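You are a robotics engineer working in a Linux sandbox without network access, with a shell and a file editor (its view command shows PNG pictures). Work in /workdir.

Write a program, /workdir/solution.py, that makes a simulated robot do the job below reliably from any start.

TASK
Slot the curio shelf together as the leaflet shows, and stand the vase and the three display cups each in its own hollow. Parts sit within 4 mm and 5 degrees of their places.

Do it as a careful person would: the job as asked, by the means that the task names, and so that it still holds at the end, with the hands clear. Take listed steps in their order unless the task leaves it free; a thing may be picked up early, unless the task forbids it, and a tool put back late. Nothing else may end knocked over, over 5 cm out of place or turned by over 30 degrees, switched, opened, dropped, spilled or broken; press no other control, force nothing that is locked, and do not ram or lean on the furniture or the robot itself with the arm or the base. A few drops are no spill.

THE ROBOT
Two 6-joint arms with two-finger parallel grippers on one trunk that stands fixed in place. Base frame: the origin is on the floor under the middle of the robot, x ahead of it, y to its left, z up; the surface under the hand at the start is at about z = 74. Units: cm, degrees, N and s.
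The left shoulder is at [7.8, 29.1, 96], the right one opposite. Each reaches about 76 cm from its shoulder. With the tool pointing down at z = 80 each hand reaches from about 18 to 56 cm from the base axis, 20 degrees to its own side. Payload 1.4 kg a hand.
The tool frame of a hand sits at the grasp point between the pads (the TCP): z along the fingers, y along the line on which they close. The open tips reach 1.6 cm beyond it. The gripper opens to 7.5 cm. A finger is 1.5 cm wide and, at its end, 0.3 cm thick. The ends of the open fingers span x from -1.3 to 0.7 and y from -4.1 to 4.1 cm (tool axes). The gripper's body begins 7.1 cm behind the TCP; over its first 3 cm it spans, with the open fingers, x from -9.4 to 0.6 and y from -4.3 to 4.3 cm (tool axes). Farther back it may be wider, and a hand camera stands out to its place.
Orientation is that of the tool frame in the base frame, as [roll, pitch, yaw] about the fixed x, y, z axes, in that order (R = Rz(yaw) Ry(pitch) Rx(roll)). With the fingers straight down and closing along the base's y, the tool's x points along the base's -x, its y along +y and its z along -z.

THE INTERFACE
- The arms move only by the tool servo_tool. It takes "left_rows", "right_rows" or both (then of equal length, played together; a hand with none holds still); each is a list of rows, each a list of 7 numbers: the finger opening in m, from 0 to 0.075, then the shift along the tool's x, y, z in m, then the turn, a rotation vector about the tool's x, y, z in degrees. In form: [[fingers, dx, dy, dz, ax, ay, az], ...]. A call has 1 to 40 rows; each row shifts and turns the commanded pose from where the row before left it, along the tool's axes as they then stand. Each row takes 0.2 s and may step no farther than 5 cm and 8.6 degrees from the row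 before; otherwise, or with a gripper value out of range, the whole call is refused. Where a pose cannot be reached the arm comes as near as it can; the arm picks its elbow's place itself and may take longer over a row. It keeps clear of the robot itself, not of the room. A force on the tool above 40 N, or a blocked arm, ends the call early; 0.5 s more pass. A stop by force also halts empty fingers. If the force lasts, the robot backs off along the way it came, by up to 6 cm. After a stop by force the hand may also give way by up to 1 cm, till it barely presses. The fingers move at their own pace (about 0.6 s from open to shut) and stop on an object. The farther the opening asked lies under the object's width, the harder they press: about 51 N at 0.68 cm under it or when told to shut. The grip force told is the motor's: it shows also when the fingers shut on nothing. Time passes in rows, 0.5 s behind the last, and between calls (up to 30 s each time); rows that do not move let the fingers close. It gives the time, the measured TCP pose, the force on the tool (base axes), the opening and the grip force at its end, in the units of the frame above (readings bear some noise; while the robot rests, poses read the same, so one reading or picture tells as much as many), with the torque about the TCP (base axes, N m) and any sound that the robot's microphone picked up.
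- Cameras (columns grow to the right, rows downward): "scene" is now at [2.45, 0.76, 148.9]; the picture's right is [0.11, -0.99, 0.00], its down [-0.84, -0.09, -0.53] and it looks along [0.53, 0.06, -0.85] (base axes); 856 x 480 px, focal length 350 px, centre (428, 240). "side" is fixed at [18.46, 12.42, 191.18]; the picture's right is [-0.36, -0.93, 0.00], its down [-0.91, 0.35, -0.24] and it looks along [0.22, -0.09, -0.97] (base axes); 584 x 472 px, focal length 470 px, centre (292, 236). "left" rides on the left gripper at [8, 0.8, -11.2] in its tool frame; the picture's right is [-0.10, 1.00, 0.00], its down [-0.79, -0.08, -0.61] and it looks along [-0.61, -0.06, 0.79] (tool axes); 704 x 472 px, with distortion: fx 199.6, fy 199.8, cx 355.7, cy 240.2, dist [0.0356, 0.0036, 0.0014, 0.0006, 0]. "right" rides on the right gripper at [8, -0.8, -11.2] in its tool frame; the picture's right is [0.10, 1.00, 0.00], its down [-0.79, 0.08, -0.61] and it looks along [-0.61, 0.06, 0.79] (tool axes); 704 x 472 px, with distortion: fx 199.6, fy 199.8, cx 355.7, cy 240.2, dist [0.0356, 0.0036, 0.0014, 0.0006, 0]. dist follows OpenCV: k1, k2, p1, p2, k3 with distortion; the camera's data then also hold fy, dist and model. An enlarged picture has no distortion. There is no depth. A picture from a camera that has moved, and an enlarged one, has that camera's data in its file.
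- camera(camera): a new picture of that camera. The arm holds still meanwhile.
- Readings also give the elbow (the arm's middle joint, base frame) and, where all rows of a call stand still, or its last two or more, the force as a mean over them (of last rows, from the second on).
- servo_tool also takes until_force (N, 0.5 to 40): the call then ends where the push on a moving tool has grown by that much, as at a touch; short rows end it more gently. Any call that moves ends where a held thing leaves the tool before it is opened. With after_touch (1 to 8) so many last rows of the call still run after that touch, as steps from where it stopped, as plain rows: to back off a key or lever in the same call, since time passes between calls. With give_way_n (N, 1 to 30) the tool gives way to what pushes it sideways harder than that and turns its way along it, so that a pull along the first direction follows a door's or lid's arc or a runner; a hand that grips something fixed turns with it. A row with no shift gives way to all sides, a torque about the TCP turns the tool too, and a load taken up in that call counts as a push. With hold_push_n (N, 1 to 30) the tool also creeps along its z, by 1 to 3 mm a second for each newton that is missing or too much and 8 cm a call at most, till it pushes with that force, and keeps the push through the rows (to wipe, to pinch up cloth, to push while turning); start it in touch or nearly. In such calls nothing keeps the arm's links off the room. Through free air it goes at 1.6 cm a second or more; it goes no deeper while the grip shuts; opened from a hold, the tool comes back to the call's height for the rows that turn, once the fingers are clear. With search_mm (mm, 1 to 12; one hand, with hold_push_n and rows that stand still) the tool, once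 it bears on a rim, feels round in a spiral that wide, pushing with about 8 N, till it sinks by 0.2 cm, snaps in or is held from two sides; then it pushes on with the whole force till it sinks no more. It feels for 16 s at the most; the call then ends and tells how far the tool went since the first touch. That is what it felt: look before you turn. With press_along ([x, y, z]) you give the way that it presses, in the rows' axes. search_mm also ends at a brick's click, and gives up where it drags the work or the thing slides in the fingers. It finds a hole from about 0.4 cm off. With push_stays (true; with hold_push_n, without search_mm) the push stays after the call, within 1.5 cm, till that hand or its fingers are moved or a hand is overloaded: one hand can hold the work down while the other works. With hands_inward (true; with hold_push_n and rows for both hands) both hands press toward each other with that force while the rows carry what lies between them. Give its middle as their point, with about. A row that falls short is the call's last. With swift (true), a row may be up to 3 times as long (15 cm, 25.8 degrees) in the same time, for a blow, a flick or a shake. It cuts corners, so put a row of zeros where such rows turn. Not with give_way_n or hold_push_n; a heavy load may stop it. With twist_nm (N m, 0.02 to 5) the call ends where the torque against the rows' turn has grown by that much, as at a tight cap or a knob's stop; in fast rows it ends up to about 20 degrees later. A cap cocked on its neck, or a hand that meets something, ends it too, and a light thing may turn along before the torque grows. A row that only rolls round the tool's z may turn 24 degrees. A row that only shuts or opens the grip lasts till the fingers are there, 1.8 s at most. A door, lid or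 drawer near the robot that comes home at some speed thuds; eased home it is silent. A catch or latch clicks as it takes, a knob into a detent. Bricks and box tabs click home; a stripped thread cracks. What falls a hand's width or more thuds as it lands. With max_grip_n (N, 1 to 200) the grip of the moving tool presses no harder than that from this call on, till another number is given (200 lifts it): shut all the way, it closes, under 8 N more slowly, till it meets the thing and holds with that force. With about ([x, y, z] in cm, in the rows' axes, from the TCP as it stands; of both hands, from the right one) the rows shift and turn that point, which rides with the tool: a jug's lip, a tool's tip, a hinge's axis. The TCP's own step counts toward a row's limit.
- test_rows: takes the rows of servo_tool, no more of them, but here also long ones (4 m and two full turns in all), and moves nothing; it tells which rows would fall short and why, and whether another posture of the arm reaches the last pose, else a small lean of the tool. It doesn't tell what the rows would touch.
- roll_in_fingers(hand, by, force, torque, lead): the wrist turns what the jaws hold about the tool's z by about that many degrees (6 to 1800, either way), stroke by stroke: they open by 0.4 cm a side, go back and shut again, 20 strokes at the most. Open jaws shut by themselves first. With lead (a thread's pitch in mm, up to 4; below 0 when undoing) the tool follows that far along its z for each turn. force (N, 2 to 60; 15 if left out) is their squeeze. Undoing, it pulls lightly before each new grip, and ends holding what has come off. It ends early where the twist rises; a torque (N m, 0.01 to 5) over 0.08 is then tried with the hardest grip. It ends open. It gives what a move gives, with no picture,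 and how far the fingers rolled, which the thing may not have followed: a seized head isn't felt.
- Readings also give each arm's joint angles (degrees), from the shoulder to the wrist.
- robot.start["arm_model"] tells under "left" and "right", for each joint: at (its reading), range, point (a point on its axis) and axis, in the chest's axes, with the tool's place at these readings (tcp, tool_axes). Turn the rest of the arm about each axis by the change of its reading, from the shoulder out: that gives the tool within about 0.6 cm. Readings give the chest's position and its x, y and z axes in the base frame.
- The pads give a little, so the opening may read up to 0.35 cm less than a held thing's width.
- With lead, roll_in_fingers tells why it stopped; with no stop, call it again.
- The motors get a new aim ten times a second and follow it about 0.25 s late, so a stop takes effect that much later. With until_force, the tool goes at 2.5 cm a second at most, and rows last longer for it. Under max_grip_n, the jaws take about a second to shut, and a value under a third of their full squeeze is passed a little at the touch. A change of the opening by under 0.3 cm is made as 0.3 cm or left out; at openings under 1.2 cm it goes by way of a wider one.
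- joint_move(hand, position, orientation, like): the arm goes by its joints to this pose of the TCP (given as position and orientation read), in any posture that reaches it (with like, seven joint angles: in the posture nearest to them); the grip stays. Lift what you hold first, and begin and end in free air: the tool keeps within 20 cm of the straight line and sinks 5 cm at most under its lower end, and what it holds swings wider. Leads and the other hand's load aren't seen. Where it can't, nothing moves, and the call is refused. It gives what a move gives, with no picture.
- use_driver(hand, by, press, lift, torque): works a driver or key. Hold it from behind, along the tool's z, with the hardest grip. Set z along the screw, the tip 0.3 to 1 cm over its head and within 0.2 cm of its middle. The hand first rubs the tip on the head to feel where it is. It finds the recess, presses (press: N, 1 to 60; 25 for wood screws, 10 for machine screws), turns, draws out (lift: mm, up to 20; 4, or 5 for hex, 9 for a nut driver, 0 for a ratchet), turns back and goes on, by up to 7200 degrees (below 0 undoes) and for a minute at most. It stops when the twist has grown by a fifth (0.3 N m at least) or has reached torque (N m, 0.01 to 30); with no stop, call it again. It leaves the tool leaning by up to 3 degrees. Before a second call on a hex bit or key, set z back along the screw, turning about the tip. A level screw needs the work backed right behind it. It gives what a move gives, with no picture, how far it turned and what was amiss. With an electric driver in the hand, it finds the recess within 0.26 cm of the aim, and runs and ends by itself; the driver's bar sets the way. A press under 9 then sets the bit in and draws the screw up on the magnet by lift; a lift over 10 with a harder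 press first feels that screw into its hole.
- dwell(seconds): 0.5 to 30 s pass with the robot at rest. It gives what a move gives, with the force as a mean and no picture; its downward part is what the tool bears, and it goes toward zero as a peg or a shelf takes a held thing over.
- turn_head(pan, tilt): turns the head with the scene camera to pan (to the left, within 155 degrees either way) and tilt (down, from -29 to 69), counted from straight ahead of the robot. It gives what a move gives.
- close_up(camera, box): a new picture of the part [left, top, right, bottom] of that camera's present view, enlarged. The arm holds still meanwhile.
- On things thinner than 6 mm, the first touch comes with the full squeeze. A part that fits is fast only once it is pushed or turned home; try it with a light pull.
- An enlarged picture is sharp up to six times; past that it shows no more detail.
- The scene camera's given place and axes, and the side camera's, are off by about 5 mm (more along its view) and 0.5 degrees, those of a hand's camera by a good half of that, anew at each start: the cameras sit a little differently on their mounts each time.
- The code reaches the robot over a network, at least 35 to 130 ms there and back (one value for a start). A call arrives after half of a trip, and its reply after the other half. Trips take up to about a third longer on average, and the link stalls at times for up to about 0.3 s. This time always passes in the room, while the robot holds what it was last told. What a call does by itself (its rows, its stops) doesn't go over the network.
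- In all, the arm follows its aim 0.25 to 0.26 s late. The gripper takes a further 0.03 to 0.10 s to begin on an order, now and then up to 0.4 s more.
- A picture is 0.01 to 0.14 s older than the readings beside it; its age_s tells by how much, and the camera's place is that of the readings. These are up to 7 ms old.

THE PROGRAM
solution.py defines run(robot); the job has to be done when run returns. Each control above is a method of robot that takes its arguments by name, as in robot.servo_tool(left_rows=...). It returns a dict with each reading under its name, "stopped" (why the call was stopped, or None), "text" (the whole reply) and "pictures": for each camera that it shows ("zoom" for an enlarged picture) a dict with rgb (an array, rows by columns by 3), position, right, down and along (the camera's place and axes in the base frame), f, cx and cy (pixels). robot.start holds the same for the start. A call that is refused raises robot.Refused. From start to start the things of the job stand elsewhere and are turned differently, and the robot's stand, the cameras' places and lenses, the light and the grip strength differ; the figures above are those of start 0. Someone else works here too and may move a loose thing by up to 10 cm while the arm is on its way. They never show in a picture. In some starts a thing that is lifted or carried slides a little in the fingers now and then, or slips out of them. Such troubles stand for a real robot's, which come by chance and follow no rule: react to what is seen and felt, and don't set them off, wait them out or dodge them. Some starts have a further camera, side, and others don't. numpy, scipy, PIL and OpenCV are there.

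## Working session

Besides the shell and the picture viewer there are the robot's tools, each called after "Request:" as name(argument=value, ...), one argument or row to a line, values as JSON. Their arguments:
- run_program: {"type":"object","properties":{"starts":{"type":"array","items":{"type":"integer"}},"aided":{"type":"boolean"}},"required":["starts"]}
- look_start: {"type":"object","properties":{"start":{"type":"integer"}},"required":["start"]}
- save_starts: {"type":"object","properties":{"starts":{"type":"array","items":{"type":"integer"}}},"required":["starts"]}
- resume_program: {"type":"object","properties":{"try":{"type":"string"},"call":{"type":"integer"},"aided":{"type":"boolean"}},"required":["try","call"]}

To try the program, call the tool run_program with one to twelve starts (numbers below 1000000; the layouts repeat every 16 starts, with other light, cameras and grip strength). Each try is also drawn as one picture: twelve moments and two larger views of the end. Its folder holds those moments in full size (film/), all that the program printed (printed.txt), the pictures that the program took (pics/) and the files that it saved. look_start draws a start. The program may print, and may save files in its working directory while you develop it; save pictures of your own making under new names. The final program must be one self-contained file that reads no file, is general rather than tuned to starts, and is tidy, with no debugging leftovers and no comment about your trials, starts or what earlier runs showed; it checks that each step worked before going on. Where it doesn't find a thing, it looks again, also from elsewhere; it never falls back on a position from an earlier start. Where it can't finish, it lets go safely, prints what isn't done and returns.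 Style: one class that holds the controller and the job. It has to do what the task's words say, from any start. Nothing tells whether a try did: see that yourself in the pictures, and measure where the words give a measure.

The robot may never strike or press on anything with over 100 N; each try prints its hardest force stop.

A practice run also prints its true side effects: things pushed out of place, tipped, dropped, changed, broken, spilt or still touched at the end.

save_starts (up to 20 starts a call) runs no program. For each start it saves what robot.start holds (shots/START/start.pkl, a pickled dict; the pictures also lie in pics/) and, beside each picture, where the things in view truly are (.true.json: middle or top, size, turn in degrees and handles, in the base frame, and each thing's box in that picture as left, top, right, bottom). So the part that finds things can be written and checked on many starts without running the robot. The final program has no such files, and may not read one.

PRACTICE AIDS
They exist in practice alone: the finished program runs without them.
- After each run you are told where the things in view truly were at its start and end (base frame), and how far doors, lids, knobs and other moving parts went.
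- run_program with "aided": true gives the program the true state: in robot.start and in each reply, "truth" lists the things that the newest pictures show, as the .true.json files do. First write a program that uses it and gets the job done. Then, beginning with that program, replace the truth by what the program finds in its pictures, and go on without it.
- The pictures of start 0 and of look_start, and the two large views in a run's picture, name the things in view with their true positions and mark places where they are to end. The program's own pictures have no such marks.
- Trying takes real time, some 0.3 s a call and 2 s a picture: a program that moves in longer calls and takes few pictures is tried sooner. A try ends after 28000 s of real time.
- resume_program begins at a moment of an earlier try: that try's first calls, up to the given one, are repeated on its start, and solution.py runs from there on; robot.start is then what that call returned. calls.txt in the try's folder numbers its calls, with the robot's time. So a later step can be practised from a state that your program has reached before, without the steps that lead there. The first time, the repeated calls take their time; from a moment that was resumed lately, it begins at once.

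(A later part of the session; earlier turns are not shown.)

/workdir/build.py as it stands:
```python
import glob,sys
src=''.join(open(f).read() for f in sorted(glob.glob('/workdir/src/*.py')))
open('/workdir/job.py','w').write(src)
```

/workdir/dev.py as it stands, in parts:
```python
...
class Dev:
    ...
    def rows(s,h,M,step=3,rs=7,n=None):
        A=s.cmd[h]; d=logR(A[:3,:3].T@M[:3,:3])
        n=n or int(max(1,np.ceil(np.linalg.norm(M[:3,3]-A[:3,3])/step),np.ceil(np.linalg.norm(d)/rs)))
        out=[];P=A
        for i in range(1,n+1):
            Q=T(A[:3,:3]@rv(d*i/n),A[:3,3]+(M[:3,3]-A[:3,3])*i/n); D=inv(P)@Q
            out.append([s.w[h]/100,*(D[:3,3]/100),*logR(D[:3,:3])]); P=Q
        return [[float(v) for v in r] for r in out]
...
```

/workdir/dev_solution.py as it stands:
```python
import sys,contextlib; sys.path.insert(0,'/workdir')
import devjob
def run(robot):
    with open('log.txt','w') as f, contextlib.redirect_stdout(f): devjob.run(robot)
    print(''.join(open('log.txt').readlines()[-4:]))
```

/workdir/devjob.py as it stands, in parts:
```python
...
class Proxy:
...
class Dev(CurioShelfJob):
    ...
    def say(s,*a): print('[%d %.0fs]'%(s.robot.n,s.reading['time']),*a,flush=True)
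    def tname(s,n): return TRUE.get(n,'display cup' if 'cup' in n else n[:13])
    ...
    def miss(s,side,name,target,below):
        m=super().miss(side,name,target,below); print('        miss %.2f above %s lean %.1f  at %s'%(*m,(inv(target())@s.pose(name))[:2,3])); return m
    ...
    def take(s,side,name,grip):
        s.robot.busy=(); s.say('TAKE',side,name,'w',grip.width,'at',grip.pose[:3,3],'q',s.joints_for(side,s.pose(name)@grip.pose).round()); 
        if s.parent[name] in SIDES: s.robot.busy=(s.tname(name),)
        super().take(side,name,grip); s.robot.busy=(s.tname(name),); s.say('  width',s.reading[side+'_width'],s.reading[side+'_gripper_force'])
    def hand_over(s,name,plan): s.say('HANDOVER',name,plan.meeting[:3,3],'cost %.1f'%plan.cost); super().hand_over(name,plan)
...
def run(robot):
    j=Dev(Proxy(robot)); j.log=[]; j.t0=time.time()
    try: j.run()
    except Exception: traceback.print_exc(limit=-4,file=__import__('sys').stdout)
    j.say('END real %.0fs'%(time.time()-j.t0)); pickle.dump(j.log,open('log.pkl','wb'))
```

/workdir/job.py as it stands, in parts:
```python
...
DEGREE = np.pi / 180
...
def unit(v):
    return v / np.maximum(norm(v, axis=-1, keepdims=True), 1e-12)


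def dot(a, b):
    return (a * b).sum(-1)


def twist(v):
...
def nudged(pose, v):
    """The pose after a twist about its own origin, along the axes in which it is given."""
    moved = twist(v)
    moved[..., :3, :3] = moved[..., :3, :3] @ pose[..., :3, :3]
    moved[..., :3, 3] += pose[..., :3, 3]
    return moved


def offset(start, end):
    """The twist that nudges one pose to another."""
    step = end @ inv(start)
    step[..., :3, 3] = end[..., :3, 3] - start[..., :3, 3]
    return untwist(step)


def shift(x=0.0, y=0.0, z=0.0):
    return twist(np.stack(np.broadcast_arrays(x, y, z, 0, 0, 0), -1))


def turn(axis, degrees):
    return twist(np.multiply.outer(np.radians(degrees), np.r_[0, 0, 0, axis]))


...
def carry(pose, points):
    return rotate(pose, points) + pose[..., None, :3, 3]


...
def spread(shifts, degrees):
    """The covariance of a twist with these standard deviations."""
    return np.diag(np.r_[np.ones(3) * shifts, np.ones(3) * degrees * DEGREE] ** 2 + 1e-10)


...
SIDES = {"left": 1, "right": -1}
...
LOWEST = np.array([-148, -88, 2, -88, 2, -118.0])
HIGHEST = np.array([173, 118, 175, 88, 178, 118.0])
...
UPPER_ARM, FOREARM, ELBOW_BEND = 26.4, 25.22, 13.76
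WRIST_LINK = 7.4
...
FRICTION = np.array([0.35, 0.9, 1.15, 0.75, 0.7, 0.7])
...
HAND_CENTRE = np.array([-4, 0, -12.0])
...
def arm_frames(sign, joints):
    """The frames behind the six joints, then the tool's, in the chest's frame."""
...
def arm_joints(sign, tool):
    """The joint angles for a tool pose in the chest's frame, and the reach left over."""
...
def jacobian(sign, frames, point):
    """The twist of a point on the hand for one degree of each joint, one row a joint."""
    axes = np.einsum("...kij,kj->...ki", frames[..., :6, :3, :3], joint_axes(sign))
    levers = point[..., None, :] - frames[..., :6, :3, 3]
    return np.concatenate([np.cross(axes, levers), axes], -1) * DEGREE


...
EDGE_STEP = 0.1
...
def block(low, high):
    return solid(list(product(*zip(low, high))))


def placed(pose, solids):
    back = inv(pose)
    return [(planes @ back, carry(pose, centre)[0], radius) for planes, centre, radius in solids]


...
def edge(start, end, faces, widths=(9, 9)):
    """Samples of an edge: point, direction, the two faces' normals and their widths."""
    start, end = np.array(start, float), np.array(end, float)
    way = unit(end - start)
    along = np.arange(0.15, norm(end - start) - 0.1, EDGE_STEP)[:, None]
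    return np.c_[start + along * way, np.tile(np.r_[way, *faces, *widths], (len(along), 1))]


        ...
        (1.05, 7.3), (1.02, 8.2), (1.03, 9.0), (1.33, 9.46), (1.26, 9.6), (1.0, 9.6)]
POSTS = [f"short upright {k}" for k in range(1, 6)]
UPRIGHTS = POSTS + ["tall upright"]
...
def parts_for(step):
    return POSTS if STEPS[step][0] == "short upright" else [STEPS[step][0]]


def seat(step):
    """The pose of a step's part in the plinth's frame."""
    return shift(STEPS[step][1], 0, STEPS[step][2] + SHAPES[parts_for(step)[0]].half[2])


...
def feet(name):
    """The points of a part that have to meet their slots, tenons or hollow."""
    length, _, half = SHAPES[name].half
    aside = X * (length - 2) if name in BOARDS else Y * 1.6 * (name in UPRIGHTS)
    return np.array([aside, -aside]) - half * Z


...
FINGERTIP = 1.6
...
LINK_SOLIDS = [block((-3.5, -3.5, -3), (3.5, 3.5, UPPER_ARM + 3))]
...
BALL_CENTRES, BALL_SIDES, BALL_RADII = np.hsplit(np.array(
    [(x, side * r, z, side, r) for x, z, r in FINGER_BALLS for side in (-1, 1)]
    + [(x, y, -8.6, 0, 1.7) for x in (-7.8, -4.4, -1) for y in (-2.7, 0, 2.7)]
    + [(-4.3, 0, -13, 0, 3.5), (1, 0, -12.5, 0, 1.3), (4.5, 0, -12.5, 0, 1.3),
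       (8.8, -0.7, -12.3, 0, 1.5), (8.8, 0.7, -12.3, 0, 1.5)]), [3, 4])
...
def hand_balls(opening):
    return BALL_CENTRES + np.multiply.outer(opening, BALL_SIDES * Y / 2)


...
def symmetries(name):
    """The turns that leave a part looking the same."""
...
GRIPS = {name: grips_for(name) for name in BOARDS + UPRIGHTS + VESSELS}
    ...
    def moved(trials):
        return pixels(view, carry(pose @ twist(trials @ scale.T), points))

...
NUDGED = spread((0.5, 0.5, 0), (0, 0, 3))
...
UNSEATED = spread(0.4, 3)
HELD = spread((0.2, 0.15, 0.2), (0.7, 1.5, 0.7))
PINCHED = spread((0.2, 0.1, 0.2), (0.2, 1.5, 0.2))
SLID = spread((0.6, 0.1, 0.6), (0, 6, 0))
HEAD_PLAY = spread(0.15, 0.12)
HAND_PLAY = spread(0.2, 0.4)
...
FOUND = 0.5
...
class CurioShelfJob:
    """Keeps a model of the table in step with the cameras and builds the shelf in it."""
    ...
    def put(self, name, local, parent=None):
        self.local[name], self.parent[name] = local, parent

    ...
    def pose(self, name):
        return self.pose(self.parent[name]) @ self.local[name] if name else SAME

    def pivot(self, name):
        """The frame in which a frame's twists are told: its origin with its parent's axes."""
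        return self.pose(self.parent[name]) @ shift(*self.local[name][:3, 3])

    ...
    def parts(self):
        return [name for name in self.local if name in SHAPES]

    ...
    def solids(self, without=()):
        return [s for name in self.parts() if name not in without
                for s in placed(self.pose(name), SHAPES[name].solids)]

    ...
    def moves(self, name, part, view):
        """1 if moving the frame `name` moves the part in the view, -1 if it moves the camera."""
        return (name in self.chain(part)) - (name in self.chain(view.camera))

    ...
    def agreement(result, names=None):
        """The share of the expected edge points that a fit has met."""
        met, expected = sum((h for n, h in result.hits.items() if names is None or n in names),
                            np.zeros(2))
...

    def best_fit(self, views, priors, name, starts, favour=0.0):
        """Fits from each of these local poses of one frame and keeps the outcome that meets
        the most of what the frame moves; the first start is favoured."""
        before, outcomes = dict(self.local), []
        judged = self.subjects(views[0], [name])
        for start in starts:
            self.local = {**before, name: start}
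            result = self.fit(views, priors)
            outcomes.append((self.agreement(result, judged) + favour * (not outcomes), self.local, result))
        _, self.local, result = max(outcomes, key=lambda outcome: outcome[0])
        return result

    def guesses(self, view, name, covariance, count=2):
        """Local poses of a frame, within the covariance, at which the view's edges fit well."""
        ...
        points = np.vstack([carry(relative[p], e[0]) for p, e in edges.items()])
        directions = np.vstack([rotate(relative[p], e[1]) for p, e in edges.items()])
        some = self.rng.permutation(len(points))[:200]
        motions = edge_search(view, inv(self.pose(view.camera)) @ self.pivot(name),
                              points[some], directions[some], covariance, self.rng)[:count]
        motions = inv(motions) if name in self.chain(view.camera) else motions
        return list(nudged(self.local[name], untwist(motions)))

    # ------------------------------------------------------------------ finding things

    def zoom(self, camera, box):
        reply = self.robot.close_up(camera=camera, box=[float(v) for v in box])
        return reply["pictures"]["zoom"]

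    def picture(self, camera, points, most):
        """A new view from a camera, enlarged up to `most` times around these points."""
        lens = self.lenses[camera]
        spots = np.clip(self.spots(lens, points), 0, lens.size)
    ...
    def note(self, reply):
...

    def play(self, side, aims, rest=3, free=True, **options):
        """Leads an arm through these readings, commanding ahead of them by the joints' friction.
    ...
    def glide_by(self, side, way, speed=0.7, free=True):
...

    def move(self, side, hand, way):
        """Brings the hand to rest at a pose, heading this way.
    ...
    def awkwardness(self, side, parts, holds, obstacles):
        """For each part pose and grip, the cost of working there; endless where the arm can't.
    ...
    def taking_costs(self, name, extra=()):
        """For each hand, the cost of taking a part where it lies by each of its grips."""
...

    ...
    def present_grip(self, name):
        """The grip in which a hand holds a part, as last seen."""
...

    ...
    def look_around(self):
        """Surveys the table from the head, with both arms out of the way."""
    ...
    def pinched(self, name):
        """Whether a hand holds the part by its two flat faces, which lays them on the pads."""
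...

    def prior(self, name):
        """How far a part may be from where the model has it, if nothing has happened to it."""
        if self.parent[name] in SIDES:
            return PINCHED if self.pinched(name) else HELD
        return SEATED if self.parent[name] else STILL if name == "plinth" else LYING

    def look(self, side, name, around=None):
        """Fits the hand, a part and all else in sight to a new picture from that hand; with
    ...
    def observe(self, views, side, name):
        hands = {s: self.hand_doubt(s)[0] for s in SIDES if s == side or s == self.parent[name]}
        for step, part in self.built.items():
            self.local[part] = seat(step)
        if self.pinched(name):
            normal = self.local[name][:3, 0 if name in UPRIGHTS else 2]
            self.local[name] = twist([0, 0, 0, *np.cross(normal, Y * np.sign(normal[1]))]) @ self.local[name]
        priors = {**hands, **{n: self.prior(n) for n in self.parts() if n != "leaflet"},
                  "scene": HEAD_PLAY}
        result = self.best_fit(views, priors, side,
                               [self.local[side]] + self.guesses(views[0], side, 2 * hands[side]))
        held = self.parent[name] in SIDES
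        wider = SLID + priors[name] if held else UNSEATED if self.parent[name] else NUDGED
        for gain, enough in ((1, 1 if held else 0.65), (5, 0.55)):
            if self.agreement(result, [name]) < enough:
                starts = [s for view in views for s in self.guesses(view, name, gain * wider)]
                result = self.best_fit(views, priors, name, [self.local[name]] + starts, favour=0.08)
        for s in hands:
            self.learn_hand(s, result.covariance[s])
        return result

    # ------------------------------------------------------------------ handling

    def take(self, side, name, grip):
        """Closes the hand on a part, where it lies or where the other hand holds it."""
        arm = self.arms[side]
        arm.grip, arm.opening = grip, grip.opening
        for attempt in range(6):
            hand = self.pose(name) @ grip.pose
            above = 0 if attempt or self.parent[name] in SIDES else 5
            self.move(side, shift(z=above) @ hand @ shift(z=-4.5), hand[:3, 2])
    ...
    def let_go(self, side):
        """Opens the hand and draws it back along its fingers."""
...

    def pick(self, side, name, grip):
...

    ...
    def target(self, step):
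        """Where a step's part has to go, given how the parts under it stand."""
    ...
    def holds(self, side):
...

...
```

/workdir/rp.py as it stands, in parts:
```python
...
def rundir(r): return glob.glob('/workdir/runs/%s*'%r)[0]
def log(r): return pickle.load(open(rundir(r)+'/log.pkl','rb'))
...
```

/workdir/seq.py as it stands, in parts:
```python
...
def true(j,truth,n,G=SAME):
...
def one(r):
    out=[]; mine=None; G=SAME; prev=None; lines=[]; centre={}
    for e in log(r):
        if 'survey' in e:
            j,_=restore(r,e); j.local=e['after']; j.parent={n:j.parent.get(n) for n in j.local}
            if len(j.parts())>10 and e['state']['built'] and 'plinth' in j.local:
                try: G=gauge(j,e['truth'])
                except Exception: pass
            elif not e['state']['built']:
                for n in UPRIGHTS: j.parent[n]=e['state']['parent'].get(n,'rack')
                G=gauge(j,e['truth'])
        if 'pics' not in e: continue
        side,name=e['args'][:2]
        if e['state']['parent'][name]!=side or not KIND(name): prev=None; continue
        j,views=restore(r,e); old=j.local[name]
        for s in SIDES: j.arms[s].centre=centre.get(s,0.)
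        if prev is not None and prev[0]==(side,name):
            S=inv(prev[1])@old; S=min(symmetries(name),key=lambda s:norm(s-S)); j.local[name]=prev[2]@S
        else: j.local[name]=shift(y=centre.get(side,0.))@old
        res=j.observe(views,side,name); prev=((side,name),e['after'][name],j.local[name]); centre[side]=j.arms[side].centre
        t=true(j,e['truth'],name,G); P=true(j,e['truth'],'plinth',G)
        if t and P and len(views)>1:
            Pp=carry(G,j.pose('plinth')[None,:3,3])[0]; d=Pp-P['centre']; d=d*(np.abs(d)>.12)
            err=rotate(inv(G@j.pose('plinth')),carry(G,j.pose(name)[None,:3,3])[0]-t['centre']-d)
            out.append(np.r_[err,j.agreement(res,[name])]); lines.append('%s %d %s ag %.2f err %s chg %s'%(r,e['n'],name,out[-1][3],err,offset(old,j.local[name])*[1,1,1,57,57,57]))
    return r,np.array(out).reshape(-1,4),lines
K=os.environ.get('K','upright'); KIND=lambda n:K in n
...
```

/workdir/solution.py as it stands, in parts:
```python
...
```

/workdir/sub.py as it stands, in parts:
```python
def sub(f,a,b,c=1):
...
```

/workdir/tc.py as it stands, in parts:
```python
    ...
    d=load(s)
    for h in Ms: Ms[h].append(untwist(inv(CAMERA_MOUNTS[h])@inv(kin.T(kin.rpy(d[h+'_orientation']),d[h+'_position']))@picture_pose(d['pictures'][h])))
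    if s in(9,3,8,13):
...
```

View /workdir/v/a.png

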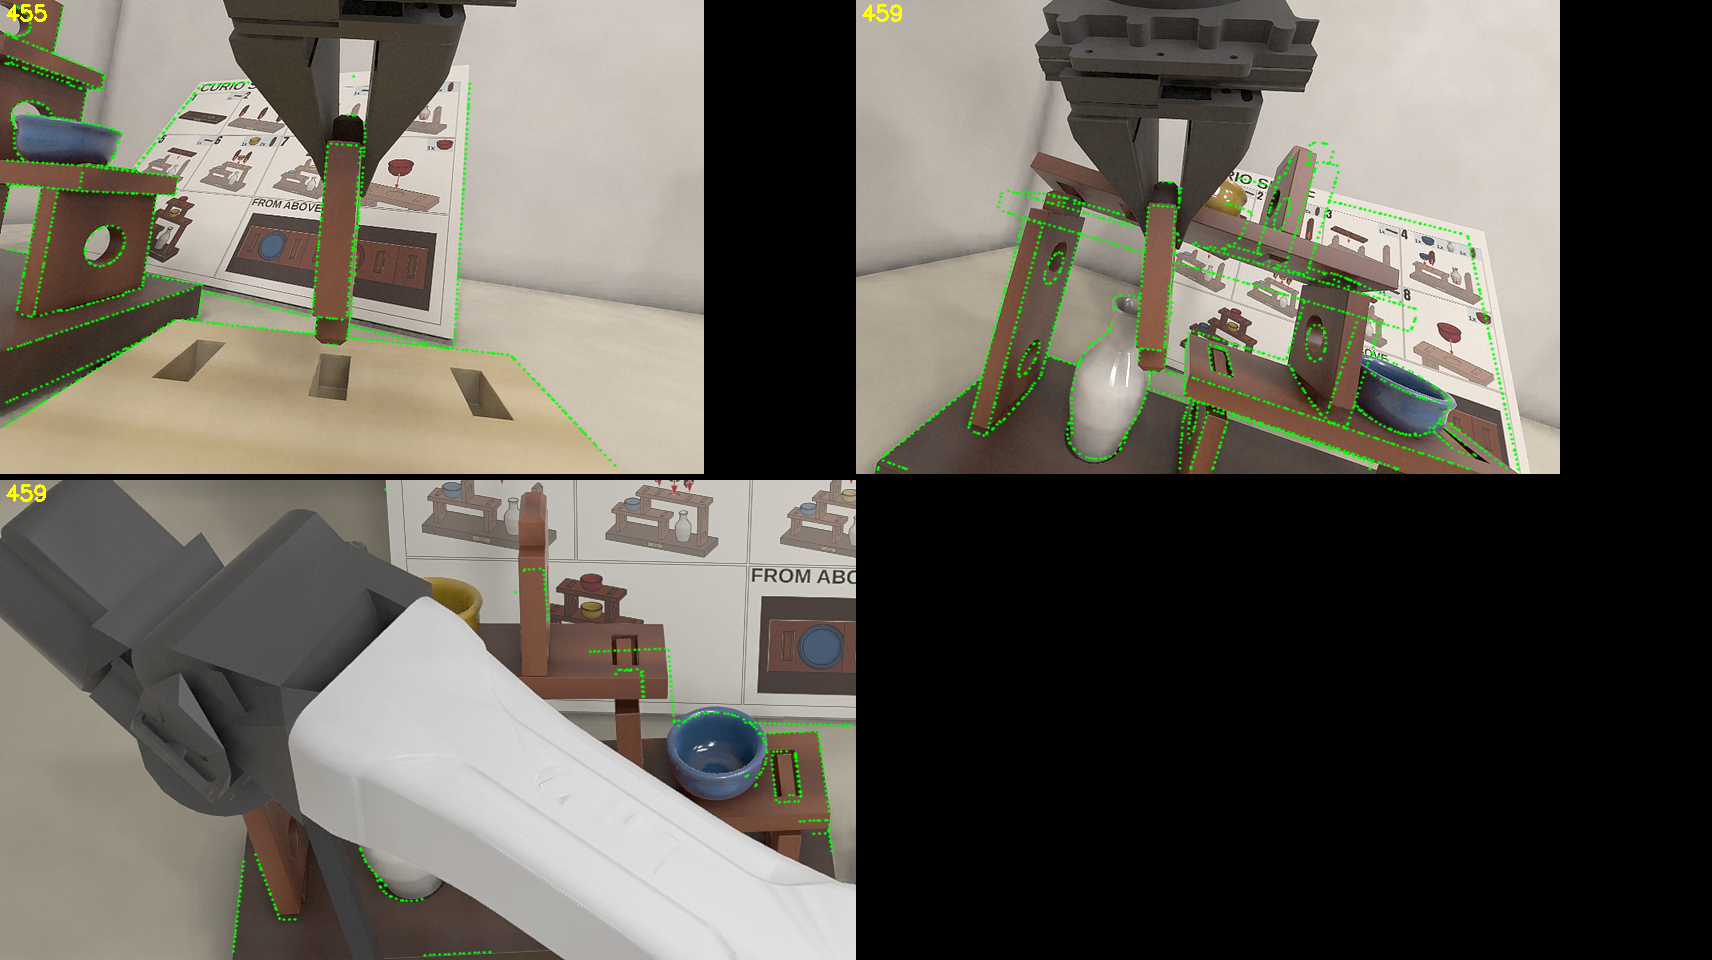

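```bash
cd /workdir
cat sub.py; cat > e1.py <<'EOF'
from sub import sub
# exact inverse
sub('a','''def arm_joints(sign, tool):
    """The joint angles for a tool pose in the chest's frame, and the reach left over."""''','''def arm_joints(sign, tool, least_bend):
    """The joint angles for a tool pose in the chest's frame, and the reach left over."""''')
sub('a','''/ (2 * UPPER_ARM * FOREARM), -1, 1))''','''/ (2 * UPPER_ARM * FOREARM), -1, np.cos(least_bend * DEGREE)))''')
sub('a','''def spread(shifts, degrees):
    """The covariance of a twist with these standard deviations."""
    return np.diag(np.r_[np.ones(3) * shifts, np.ones(3) * degrees * DEGREE] ** 2 + 1e-10)
''','''def spread(shifts, degrees):
    """The covariance of a twist with these standard deviations."""
    return np.diag(np.r_[np.ones(3) * shifts, np.ones(3) * degrees * DEGREE] ** 2 + 1e-10)


def levered(covariance, lever):
    """The covariance of the same twists, told about a point this far from their centre."""
    change = np.eye(6)
    change[:3, 3:] = np.cross(np.eye(3), lever).T
    return change @ covariance @ change.T
''')
sub('f','''    def hand_model(self, side, joints, bias):
        """Where the hand truly is at these readings."""
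        frames = arm_frames(SIDES[side], joints)
        centre = carry(frames[..., -1, :, :], HAND_CENTRE[None])[..., 0, :]
        load = jacobian(SIDES[side], frames, centre)[..., 2] / DEGREE
        tool = arm_frames(SIDES[side], joints + bias[..., :6] + bias[..., 6:12] * load)[..., -1, :, :]
''','''    @staticmethod
    def joint_errors(side, joints, bias):
        """By how much the joints truly stand off these readings."""
        frames = arm_frames(SIDES[side], joints)
        centre = carry(frames[..., -1, :, :], HAND_CENTRE[None])[..., 0, :]
        return bias[..., :6] + bias[..., 6:12] * jacobian(SIDES[side], frames, centre)[..., 2] / DEGREE

    def hand_model(self, side, joints, bias):
        """Where the hand truly is at these readings."""
        tool = arm_frames(SIDES[side], joints + self.joint_errors(side, joints, bias))[..., -1, :, :]
''')
sub('f','''    def joints_for(self, side, hands):
        """The readings at which the hand is truly at these poses."""
        def solve(poses):
            return arm_joints(SIDES[side], inv(self.chest) @ poses)[0]

        joints = wanted = solve(hands)
        for _ in range(4):
            joints = joints + wanted - solve(self.hand_model(side, joints, self.arms[side].bias))
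            joints[..., 2] = np.maximum(joints[..., 2], ELBOW_BEND + 8)
        return np.clip(joints, LOWEST + 2, HIGHEST - 2)
''','''    def stand(self, side):
        """The frame from which the arm truly works."""
        return shift(*self.arms[side].bias[12:15]) @ self.chest

    def true_joints(self, side, hands):
        """The true joint angles for these poses of the hand, and the reach left over."""
        bias = self.arms[side].bias
        return arm_joints(SIDES[side], inv(self.stand(side)) @ nudged(hands, -bias[15:]),
                          LEAST_BEND + max(bias[2], 0))

    def joints_for(self, side, hands):
        """The readings at which the hand is truly at these poses, or as near as it gets."""
        joints = wanted = self.true_joints(side, hands)[0]
        for _ in range(2):
            joints = wanted - self.joint_errors(side, joints, self.arms[side].bias)
        return np.clip(joints, LOWEST + 2, HIGHEST - 2)
''')
sub('a','''UPPER_ARM, FOREARM, ELBOW_BEND = 26.4, 25.22, 13.76
''','''UPPER_ARM, FOREARM, ELBOW_BEND = 26.4, 25.22, 13.76
LEAST_BEND = 9
''')
sub('g','''        """The centres of balls that fill the hand and the forearm."""
        frames = self.chest @ arm_frames(SIDES[side], joints)
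        elbow, forearm_end, wrist = (frames[..., k, None, :3, 3] for k in (2, 3, 4))
        forearm = elbow + np.linspace(0, 1, 5)[:, None] * (forearm_end - elbow)
        return np.concatenate([carry(frames[..., -1, :, :], hand_balls(opening)), forearm, wrist], -2)
''','''        """The centres of balls that fill the hand, the forearm and the wrist, at true angles."""
        frames = self.stand(side) @ arm_frames(SIDES[side], joints)
        elbow, forearm_end = (frames[..., k, None, :3, 3] for k in (2, 3))
        return np.concatenate([carry(frames[..., -1, :, :], hand_balls(opening)),
                               elbow + np.linspace(0, 1, 5)[:, None] * (forearm_end - elbow),
                               carry(frames[..., 3, :, :], WRIST_BALLS)], -2)
''')
sub('g','''        joints, spare = arm_joints(SIDES[side], inv(self.chest) @ hands)
''','''        joints, spare = self.true_joints(side, hands)
''')
sub('g','a[:, 0, -6:, None]','a[:, 0, -7:, None]')
sub('b','''ARM_RADII = np.r_[BALL_RADII[:, 0], np.full(6, 4.2)]
ARM_MARGINS = np.r_[0.5 + 0.13 * norm(BALL_CENTRES - FINGERTIP * Z, axis=1), np.full(6, 3)]''','''WRIST_BALLS = np.array([(0, 0, WRIST_LINK), (-6.5, 0, WRIST_LINK)])
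ARM_RADII = np.r_[BALL_RADII[:, 0], np.full(7, 4.3)]
ARM_MARGINS = np.r_[0.5 + 0.13 * norm(BALL_CENTRES - FINGERTIP * Z, axis=1), np.full(7, 3.5)]''')
sub('b','''HAND_SOLIDS = [block((-9.4, -4.3, -10.1), (1.0, 4.3, -5.8)),''','''HAND_SOLIDS = [block((-9.4, -4.3, -10.1), (0.6, 4.3, -7.1)),''')
sub('b','''CHEST_SOLIDS =''','''WRIST_SOLIDS = [block((-10, -3.3, 4), (3, 3.3, 10.6))]
CHEST_SOLIDS =''')
sub('e','''        links = self.chest @ arm_frames(arm.sign, arm.joints)
        return (solids + placed(links[1], LINK_SOLIDS)
''','''        links = self.stand(side) @ arm_frames(arm.sign, arm.joints + arm.bias[:6])
        return (solids + placed(links[1], LINK_SOLIDS) + placed(links[3], WRIST_SOLIDS)
''')
sub('g','''            tool = self.chest @ arm_frames(arm.sign, joints)[-1]
''','''            tool = self.hand_model(side, joints, arm.bias)
''')
sub('g','''            return np.vstack([raised, moved[np.isfinite(costs)]])''','''            return np.vstack([raised, moved[np.isfinite(costs)] - arm.bias[:6]])''')
# edge weights
sub('b','''    """Samples of an edge: point, direction, the two faces' normals and their widths."""
    start, end = np.array(start, float), np.array(end, float)
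    way = unit(end - start)
    along = np.arange(0.15, norm(end - start) - 0.1, EDGE_STEP)[:, None]
    return np.c_[start + along * way, np.tile(np.r_[way, *faces, *widths], (len(along), 1))]
''','''    """Samples of an edge: point, direction, the two faces' normals and their widths.

    The direction's length is the sample's weight; the few of a short edge count for more."""
    start, end = np.array(start, float), np.array(end, float)
    way, length = unit(end - start), norm(end - start)
    along = np.arange(0.12, length - 0.1, EDGE_STEP)[:, None]
    weight = np.clip(np.sqrt(3 / length), 0.5, 2)
    return np.c_[start + along * way, np.tile(np.r_[weight * way, *faces, *widths], (len(along), 1))]
''')
sub('b','''                      edge((x, 1.6 * s, z0), (x, 1.6 * s, z1), faces, (3.2, 1.2))]''','''                      edge((x, 1.6 * s, z0), (x, 1.6 * s, z1), faces, (3.2, 1.2)),
                      edge((x, 1.6 * s, z1), (0.35 * t, 1.35 * s, z2),
                           (unit(1.2 * t * X + up * Z), bevel_y), (0.2, 0.2))]''')
sub('c','''        return agreement.mean(-1) - 0.004 * dot(trials, trials)''','''        return np.average(agreement, -1, norm(directions, axis=1)) - 0.004 * dot(trials, trials)''')
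sub('e','''                matches.append((view, part, points, normals,
''','''                matches.append((view, part, points, norm(directions, axis=1), normals,
''')
sub('e','''for view, part, points, normals, places, weights in matches:''','''for view, part, points, shares, normals, places, weights in matches:''')
sub('e','''np.array([met.sum(), len(met)])''','''np.array([shares[met].sum(), shares.sum()])''')
sub('e','''weighted = rows.T * weights.max(1)''','''weighted = rows.T * shares * weights.max(1)''')
EOF
python e1.py && python build.py && grep -n "arm_joints" job.py
```

```text
def sub(f,a,b,c=1):
    f=f if '/' in f or f.endswith('.py') else __import__('glob').glob('/workdir/src/%s_*'%f)[0]
    s=open(f).read(); assert s.count(a)>=1,(f,a); assert c==0 or s.count(a)==1,('many',f,a); open(f,'w').write(s.replace(a,b))
134:def arm_joints(sign, tool, least_bend):
1092:        return arm_joints(SIDES[side], inv(self.stand(side)) @ nudged(hands, -bias[15:]),
```

```bash
cd /workdir && cat > e2.py <<'EOF'
from sub import sub
sub('e','''PINCHED = spread((0.2, 0.1, 0.2), (0.2, 1.5, 0.2))
SLID = spread((0.6, 0.1, 0.6), (0, 6, 0))
''','''PINCHED = spread((0.02, 0.05, 0.02), (0.15, 1.5, 0.15))
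SWUNG = spread((0.02, 0.25, 0.02), (0, 5, 0))
SLID = spread((0.6, 0.1, 0.6), (0.5, 6, 0.5))
''')
sub('e','''    def best_fit(self, views, priors, name, starts, favour=0.0):
        """Fits from each of these local poses of one frame and keeps the outcome that meets
        the most of what the frame moves; the first start is favoured."""''','''    def best_fit(self, views, priors, name, starts):
        """Fits from each of these local poses of one frame and keeps the outcome that meets
        the most of what the frame moves."""''')
sub('e','''(self.agreement(result, judged) + favour * (not outcomes), self.local, result)''','''(self.agreement(result, judged), self.local, result)''')
sub('e','''    # ------------------------------------------------------------------ finding things
''','''    def refit(self, views, priors, name, result, doubt, lead):
        """Searches for a part within this doubt, and moves it if that beats a fit by `lead`."""
        before = self.local
        starts = [start for view in views for start in self.guesses(view, name, doubt)]
        found = self.best_fit(views, priors, name, starts) if starts else result
        if self.agreement(found, [name]) > self.agreement(result, [name]) + lead:
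            return found
        self.local = before
        return result

    # ------------------------------------------------------------------ finding things
''')
sub('h','''            return PINCHED if self.pinched(name) else HELD
''','''            return levered(PINCHED, self.local[name][:3, 3]) if self.pinched(name) else HELD
''')
sub('h','''        held = self.parent[name] in SIDES
        wider = SLID + priors[name] if held else UNSEATED if self.parent[name] else NUDGED
        for gain, enough in ((1, 1 if held else 0.65), (5, 0.55)):
            if self.agreement(result, [name]) < enough:
                starts = [s for view in views for s in self.guesses(view, name, gain * wider)]
                result = self.best_fit(views, priors, name, [self.local[name]] + starts, favour=0.08)
        for s in hands:
''','''        if self.pinched(name):
            result = self.refit(views, priors, name, result, levered(SWUNG, self.local[name][:3, 3]), 0.03)
        held = self.parent[name] in SIDES
        wider = SLID if held else UNSEATED if self.parent[name] else NUDGED
        for gain, enough in ((1, 0.85 if held else 0.65), (5, 0.55)):
            if self.agreement(result, [name]) < enough:
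                result = self.refit(views, {**priors, name: priors[name] + wider / 9}, name, result,
                                    gain * wider, 0.1)
        if self.pinched(name) and self.parent[name] == side and self.agreement(result, [name]) > FOUND:
            self.centre_camera(side, name)
        for s in hands:
''')
sub('h','''    # ------------------------------------------------------------------ handling
''','''    def centre_camera(self, side, name):
        """Places a hand's camera on its mount so that it sees a pinched part midway."""
        normal = self.local[name][:3, 0 if name in UPRIGHTS else 2]
        aside = shift(y=-normal @ self.local[name][:3, 3] / normal[1])
        for rider in (name, f"{side} camera"):
            self.local[rider] = aside @ self.local[rider]
        self.local[side] = self.local[side] @ inv(aside)

    # ------------------------------------------------------------------ handling
''')
sub('seq.py','''        for s in SIDES: j.arms[s].centre=centre.get(s,0.)
''','''        d=centre.get(side,j.local[side+' camera'][1,3])-j.local[side+' camera'][1,3]; j.local[side+' camera']=shift(y=d)@j.local[side+' camera']; j.local[side]=j.local[side]@shift(y=-d)
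''')
sub('seq.py','''        else: j.local[name]=shift(y=centre.get(side,0.))@old
''','')
sub('seq.py',"centre[side]=j.arms[side].centre","centre[side]=j.local[side+' camera'][1,3]")
sub('seq.py',"return r,np","return r+str({s:round(float(c-.8*SIDES[s]),2) for s,c in centre.items()}),np")
EOF
python e2.py && python build.py && export OMP_NUM_THREADS=1 && time python seq.py 015 016
```

```text
015_start2{'left': 0.21, 'right': 0.07} 29 mean [-0.02 -0.05  0.03  0.75] rms [0.05 0.1  0.09] >.2: 3
016_start0{'left': -0.02} 31 mean [-0.01  0.08  0.02  0.67] rms [0.05 0.14 0.04] >.2: 7
016_start11{'left': -0.3, 'right': 0.03} 51 mean [-0.05  0.01  0.01  0.74] rms [0.07 0.09 0.04] >.2: 3
016_start12{'right': -0.25} 58 mean [-0.    0.06  0.01  0.68] rms [0.08 0.53 0.22] >.2: 18
016_start4{'left': -0.02, 'right': 0.46} 12 mean [-0.02 -0.09  0.02  0.76] rms [0.06 0.12 0.07] >.2: 1
016_start7{'right': -0.18} 25 mean [-0.04 -0.11  0.04  0.72] rms [0.07 0.16 0.06] >.2: 8
016_start9{'right': -0.31, 'left': -0.15} 48 mean [-0.09 -0.1   0.02  0.7 ] rms [0.11 0.15 0.06] >.2: 11
real	2m11.864s
user	4m14.309s
sys	0m0.945s
```

```bash
cd /workdir && export OMP_NUM_THREADS=1 && python seq.py -v 016_start12 016_start9 016_start7 016_start0 | sed 's/016_start/s/; s/short upright /u/; s/  */ /g' | cut -c1-110
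```

```text
s12 54 u1 ag 0.71 err [-0.01 0.2 0.04] chg [-0.04 -0.17 0.31 -0.32 2.77 -0.17]
s12 60 u1 ag 0.70 err [-0.03 0.2 0.07] chg [-0.05 -0.18 0.36 0.07 2.92 0.01]
s12 73 u1 ag 0.63 err [-0.06 0.24 0.11] chg [-0.04 -0.2 0.29 0. 2.46 -0.03]
s12 95 u1 ag 0.68 err [-0.07 0.21 0.15] chg [-0.05 -0.2 0.28 0.04 2. -0.01]
s12 110 u1 ag 0.80 err [0.01 0.09 0.31] chg [-0.04 -0.19 0.33 0.04 2.83 0.1 ]
s12 178 tall upright ag 0.75 err [ 0.04 0.27 -0.08] chg [-0.03 -0.2 0.04 -0.22 2.19 0.05]
s12 181 tall upright ag 0.77 err [ 0.25 0.3 -0.03] chg [-0.05 -0.19 0.06 -0.17 2.2 0.04]
s12 184 tall upright ag 0.78 err [0.23 0.21 0.27] chg [-0.01 -0.2 0.01 -0.16 2.66 -0.01]
s12 187 tall upright ag 0.75 err [ 0.05 0.24 -0.08] chg [-0.05 -0.2 0.06 -0.13 2.25 0.04]
s12 193 tall upright ag 0.73 err [-0.01 0.25 -0. ] chg [ 0.07 -0.19 -0.14 -0.01 4.65 -0. ]
s12 459 u2 ag 0.64 err [-0.07 0.31 -0.18] chg [-0.02 -0.21 0.09 -0.03 0.63 0.02]
s12 462 u2 ag 0.67 err [-0.01 0.44 -0.17] chg [-0.02 -0.24 0.08 -0.03 0.28 0.06]
s12 468 u2 ag 0.64 err [-0.16 0.26 -0. ] chg [-0.02 -0.25 0.05 0.02 0.87 0.06]
s12 471 u2 ag 0.67 err [-0.13 0.28 -0.13] chg [-0.01 -0.25 0.04 0.03 0.68 0.09]
s12 487 u2 ag 0.56 err [0.1 0.21 0.02] chg [-0.02 -0.25 0.05 0.05 0.67 0.15]
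s12 497 u2 ag 0.64 err [-0.22 -0.19 -0.19] chg [ 0.07 -0.26 -0.15 0.05 5.92 0.08]
s12 507 u2 ag 0.44 err [ 0.17 -1.81 -0.58] chg [-0.22 0.01 0.17 0.04 -2.31 0. ]
s12 510 u2 ag 0.24 err [ 0.07 -3.32 -1.41] chg [ -0.19 0.17 1.74 -0.3 -22.23 0.07]
s12{'right': -0.25} 58 mean [-0. 0.06 0.01 0.68] rms [0.08 0.53 0.22] >.2: 18
s9 67 u4 ag 0.68 err [-0.05 -0.22 0.01] chg [ 0.08 -0.3 0.15 -0.01 3.69 -0.03]
s9 70 u4 ag 0.64 err [-0. -0.2 -0.03] chg [ 0.1 -0.31 0.1 -0. 3.65 -0.07]
s9 73 u4 ag 0.62 err [-0.09 -0.21 -0.03] chg [ 0.11 -0.31 0.09 0.04 3.67 -0.06]
s9 76 u4 ag 0.64 err [-0.04 -0.28 -0.05] chg [ 0.11 -0.31 0.1 0.03 3.63 -0.11]
s9 79 u4 ag 0.69 err [-0.05 -0.21 -0.08] chg [ 0.12 -0.31 0.08 -0.01 4.4 -0.06]
s9 179 u4 ag 0.74 err [-0.02 -0.25 0.12] chg [-0.01 -0.25 0.03 -0.02 -0.14 -0.11]
s9 182 u4 ag 0.66 err [-0.13 -0.24 0.13] chg [ 0.01 -0.29 0.05 0.04 0.38 -0.01]
s9 185 u4 ag 0.64 err [-0.13 -0.23 0.08] chg [-0.01 -0.3 0.02 0.04 0.34 0. ]
s9 195 u4 ag 0.68 err [-0.09 -0.29 0.12] chg [ 0.02 -0.3 0.05 -0.05 1.01 -0.01]
s9 198 u4 ag 0.61 err [-0.21 -0.22 0.13] chg [-0. -0.3 0.09 0.02 0.86 -0.04]
s9 245 u4 ag 0.74 err [-0.23 0.21 -0.04] chg [ 0.03 -0.31 0.06 0.02 0.43 -0.04]
s9{'right': -0.31, 'left': -0.15} 48 mean [-0.09 -0.1 0.02 0.7 ] rms [0.11 0.15 0.06] >.2: 11
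s7 52 u4 ag 0.64 err [ 0.01 -0.21 0.06] chg [-0. -0.14 0. -0.04 0.1 0.03]
s7 58 u4 ag 0.70 err [ 0.01 -0.21 0.06] chg [ 0.02 -0.15 0. -0.01 0.46 -0.01]
s7 333 u3 ag 0.71 err [-0.11 -0.28 0.04] chg [-0.01 -0.16 0.01 -0.15 -1.12 -0.1 ]
s7 336 u3 ag 0.73 err [-0.04 -0.26 0.03] chg [ 0.01 -0.18 -0.03 0. -1.02 0.1 ]
s7 339 u3 ag 0.77 err [-0.16 -0.22 0.05] chg [-0. -0.17 -0.05 0.04 -1.27 0.08]
s7 360 u2 ag 0.76 err [-0.08 -0.28 0.06] chg [-0.16 -0.15 0.1 -0.09 -1.31 0.01]
s7 363 u2 ag 0.72 err [ 0.02 -0.22 0.13] chg [ 0.03 -0.19 -0.12 -0.03 -0.69 0.03]
s7 366 u2 ag 0.73 err [-0.12 -0.37 0.08] chg [ 0.02 -0.18 -0.14 0.01 0.01 0.03]
s7{'right': -0.18} 25 mean [-0.04 -0.11 0.04 0.72] rms [0.07 0.16 0.06] >.2: 8
s0 66 u4 ag 0.65 err [-0.03 0.26 -0.01] chg [ 0.05 -0.03 0.17 -0.05 4.9 0.01]
s0 69 u4 ag 0.66 err [ 0. 0.26 -0.01] chg [ 0.08 -0.02 0.19 -0.03 4.23 0.05]
s0 91 u4 ag 0.68 err [ 0. 0.21 -0. ] chg [ 0.04 -0.01 -0. 0.03 2.33 0. ]
s0 94 u4 ag 0.67 err [0.08 0.33 0.08] chg [-0.06 -0.06 0.62 -0.26 3.29 -0.03]
s0 97 u4 ag 0.62 err [0.03 0.32 0.08] chg [-0.05 -0.07 0.61 -0.06 3.04 0.02]
s0 138 u4 ag 0.66 err [-0.06 0.2 -0.01] chg [ 0.11 -0.02 0.26 -0.05 4.2 -0.01]
s0 141 u4 ag 0.65 err [-0.07 0.21 0. ] chg [ 0.1 -0.03 0.26 -0.07 3.94 -0.01]
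s0{'left': -0.02} 31 mean [-0.01 0.08 0.02 0.67] rms [0.05 0.14 0.04] >.2: 7
```

```bash
cd /workdir && cat > t19.py <<'EOF'
from rp import *
from seq import true,gauge
from collections import Counter
C=Counter()
for r in ['015_start2','016_start0','016_start4','016_start7','016_start9','016_start11','016_start12']:
    L=open(rundir(r)+'/log.txt').read(); W=[int(x) for x in __import__('re').findall(r'\[(\d+) \d+s\]   wiggle',L)]; E={e['n']:e for e in log(r) if 'pics' in e}; out=[]
    for n in W:
      for m,tag in ((n,'a'),(n+3,'w')):
        e=E.get(m)
        if not e or (tag=='a' and n-3 in W): continue
        j=CurioShelfJob(NS(start=load(0))); vars(j).update(e['state']); j.local=e['after']; name=e['args'][1]; t=true(j,e['truth'],name)
        if not t or name not in UPRIGHTS: continue
        z=t['centre'][2]; h=min((z-s for s in (79.6,83.2,86.8,94.0) if (s==83.2)==(name=='tall upright')),key=abs); C[tag,round(h,1)]+=1; out.append('%s%.1f'%(tag,h))
    print(r,' '.join(out))
print(sorted(C.items()))
print(E[min(E)]['truth'][1])
EOF
python t19.py
```

```text
015_start2 
016_start0 a1.2 w0.4 w0.4 a0.3 w0.2 w0.2 a1.4 w1.4 w0.6
016_start4 a1.2 w0.2 a1.1 w0.3
016_start7 a1.2 w0.8 w0.0 a1.1 w0.0
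016_start9 a1.1 w0.0 a1.4 w1.4 w1.4 a1.1 w1.2 w1.2 a1.4 w1.3 w1.3 a1.2 w1.2 w1.2 a1.3 w1.3 w1.3 a1.3 w1.3 w1.3 a1.3 w1.3 w1.3
016_start11 a1.2 w0.8 w0.5 a0.4 w0.2 a1.2 w0.2 w1.5 a1.1 w0.0 w0.0 a1.4 w1.4 w1.4 a0.1 w0.1 w0.1
016_start12 a1.1 w0.0 a1.4 w1.4 w1.4 a1.4 w1.4 w1.4 a1.3 w1.2 w0.9 a1.4 w1.4 w1.4 a1.2 w0.2 a1.3 w0.1
[(('a', 0.1), 1), (('a', 0.3), 1), (('a', 0.4), 1), (('a', 1.1), 6), (('a', 1.2), 7), (('a', 1.3), 5), (('a', 1.4), 7), (('w', 0.0), 6), (('w', 0.1), 3), (('w', 0.2), 6), (('w', 0.3), 1), (('w', 0.4), 2), (('w', 0.5), 1), (('w', 0.6), 1), (('w', 0.8), 2), (('w', 0.9), 1), (('w', 1.2), 5), (('w', 1.3), 8), (('w', 1.4), 11), (('w', 1.5), 1)]
{'name': 'short upright', 'centre': [39.8, -17.5, 79.0], 'size': [1.2, 5.8, 8.8], 'yaw': -74.0, 'tilt': 0, 'foot_top_z': [74.6, 83.4]}
```

```bash
cd /workdir
cat > exp1.py <<'EOF'
from devjob import *
class Exp(Dev):
    def shake(s,side,name,sway,tilt,push,turns=3,ff=True,per=10):
        arm,points=s.arms[side],carry(s.pose(name),feet(name))
        phase=np.linspace(0,2*turns*np.pi,per*turns+1); env=np.sqrt(np.abs(np.sin(phase/2/turns)))
        yaw=.3/max(norm(points[0]-points[1]),6)*np.sin(2*phase/turns)
        c,n=env*np.cos(phase),env*np.sin(phase); pivot=shift(*points.mean(0))
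        T=twist(np.c_[sway*c,sway*n,-push*env,-tilt*DEGREE*n,tilt*DEGREE*c,yaw])
        line=s.joints_for(side,pivot@T@inv(pivot)@s.hand_model(side,arm.aim,arm.bias))
        keep=job.FRICTION.copy()
        if not ff: way=arm.way.copy(); job.FRICTION[:]=0
        try: s.play(side,line+arm.aim-line[0],free=False)
        finally:
            job.FRICTION[:]=keep
            if not ff: arm.way=way
    def builtin(s,side,name):
        arm=s.arms[side]; s.glide_by(side,1.0*Z,free=False)
        r=s.robot.servo_tool(**{side+'_rows':[[0,0,0,0,0,0,0]]*3},hold_push_n=10,search_mm=4,press_along=(-s.pose(side)[2,:3]).tolist()); s.note(r)
        print('     builtin:',r['text'].split('stops so far')[-1].split('head pan')[-1][-260:].replace('\n','|')); s.lost=True
    def resync(s,side):
        r=s.reading; s.note(s.robot.joint_move(hand=side,position=r[side+'_position'],orientation=r[side+'_orientation']))
        arm=s.arms[side]; T=shift(*r[side+'_position'])@turn(Z,r[side+'_orientation'][2])@turn(Y,r[side+'_orientation'][1])@turn(X,r[side+'_orientation'][0])
        arm.command=arm_joints(arm.sign,inv(s.chest)@T,1)[0]; arm.aim=arm.joints; arm.way=np.zeros(6); s.lost=False
    def th(s,name,target):
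        c=[t for t in s.robot.truth if t['name']==s.tname(name)]
        if not c: return np.nan,np.nan
        t=min(c,key=lambda t:norm(t['centre']-s.pose(name)[:3,3])); return round(t['centre'][2]-(83.2 if 'tall' in name else 79.6),1),t['tilt']
    def run(s):
        rng=np.random.default_rng(int(abs(s.reading['left_position'][0])*100)); s.look_around(); step=int(rng.integers(3)); s.lost=False
        names=[n for n in s.parts() if n in parts_for(step)]
        name,plan=min(((n,s.plan(n,s.target(step))) for n in names),key=lambda p:p[1].cost)
        s.pick(plan.side,name,plan.grip); plan=s.plan(name,s.target(step))
        while plan.next_grip: s.hand_over(name,plan); plan=s.plan(name,s.target(step))
        side=s.parent[name]; target=lambda:s.target(step); S=STRATS(s,side,name); k=0; since=0
        def relabel():
            costs=s.awkwardness(side,target()@symmetries(name),[s.present_grip(name)],s.room+s.solids(without=[name])); s.local[name]=s.local[name]@inv(symmetries(name)[costs.argmin()])
        relabel(); s.move(side,shift(z=4)@target()@inv(s.local[name]),-Z); s.miss(side,name,target,[])
        print('SETUP',side,name,step,s.arms[side].joints)
        while time.time()-s.t0<LIMIT:
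          try:
            off=rng.uniform(-1,1,3)*[.15,.25,1.5]
            s.move(side,shift(z=2)@target()@shift(*off[:2])@turn(Z,off[2])@inv(s.local[name]),-Z)
            _,above,_=s.miss(side,name,target,[]); at=carry(inv(target())@s.pose(name),feet(name)).mean(0)[:2]
            s.glide_by(side,-(above.mean()+.25)*Z,speed=.4,free=False); _,ab,_=s.miss(side,name,target,[]); h0=s.th(name,target); rec=dict(at=at,off=off,h0=h0,e0=ab.max(),at0=carry(inv(target())@s.pose(name),feet(name)).mean(0)[:2]); since+=1
            if not h0[0]<.15:
                key=list(S)[k%len(S)]; k+=1; l=s.local[name]; p=s.pose('plinth'); S[key](); _,ab,le=s.miss(side,name,target,[])
                rec.update(key=key,h1=s.th(name,target),e1=ab.max(),piv=norm(offset(l,s.local[name])[3:])/DEGREE,pl=norm(offset(p,s.pose('plinth'))[:3]))
            print('TRIAL',{a:(np.round(b,2).tolist() if not isinstance(b,str) else b) for a,b in rec.items()})
            if since>6 and rec.get('h1',h0)[0]<.25 and not s.lost:
                grip=s.arms[side].grip; s.put(name,seat(step),'plinth'); s.let_go(side); plan=s.plan(name,target()) 
                costs=s.taking_costs(name)[side]; s.take(side,name,GRIPS[name][costs.argmin()]); since=0; s.glide_by(side,3*Z); s.look(side,name); relabel()
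            else: s.glide_by(side,3*Z)
            if s.lost: s.resync(side)
          except Trouble as t:
            print('Setback',t)
            if s.parent[name]!=side or not s.holds(side): return
            s.glide_by(side,3*Z)
LIMIT=1300
def STRATS(s,side,name):
    return dict(w25=lambda:s.shake(side,name,.25,0,0),w60=lambda:s.shake(side,name,.6,0,.75),push=lambda:s.shake(side,name,0,0,2.5,turns=1),
        rock=lambda:s.shake(side,name,.3,2.5,.5),nf90=lambda:s.shake(side,name,1.1,0,.75,ff=False,per=8),search=lambda:s.builtin(side,name))
def run(robot):
    j=Exp(Proxy(robot)); j.log=[]; j.t0=time.time()
    try: j.run()
    except Exception: traceback.print_exc(limit=-4,file=__import__('sys').stdout)
    j.say('END real %.0fs'%(time.time()-j.t0)); pickle.dump(j.log,open('log.pkl','wb'))
EOF
sed 's/devjob/exp1/g' dev_solution.py | sed 's/\[-4:\]/[-2:]/' > solution.py; python -c "import exp1"
```

```text
(no output)
```

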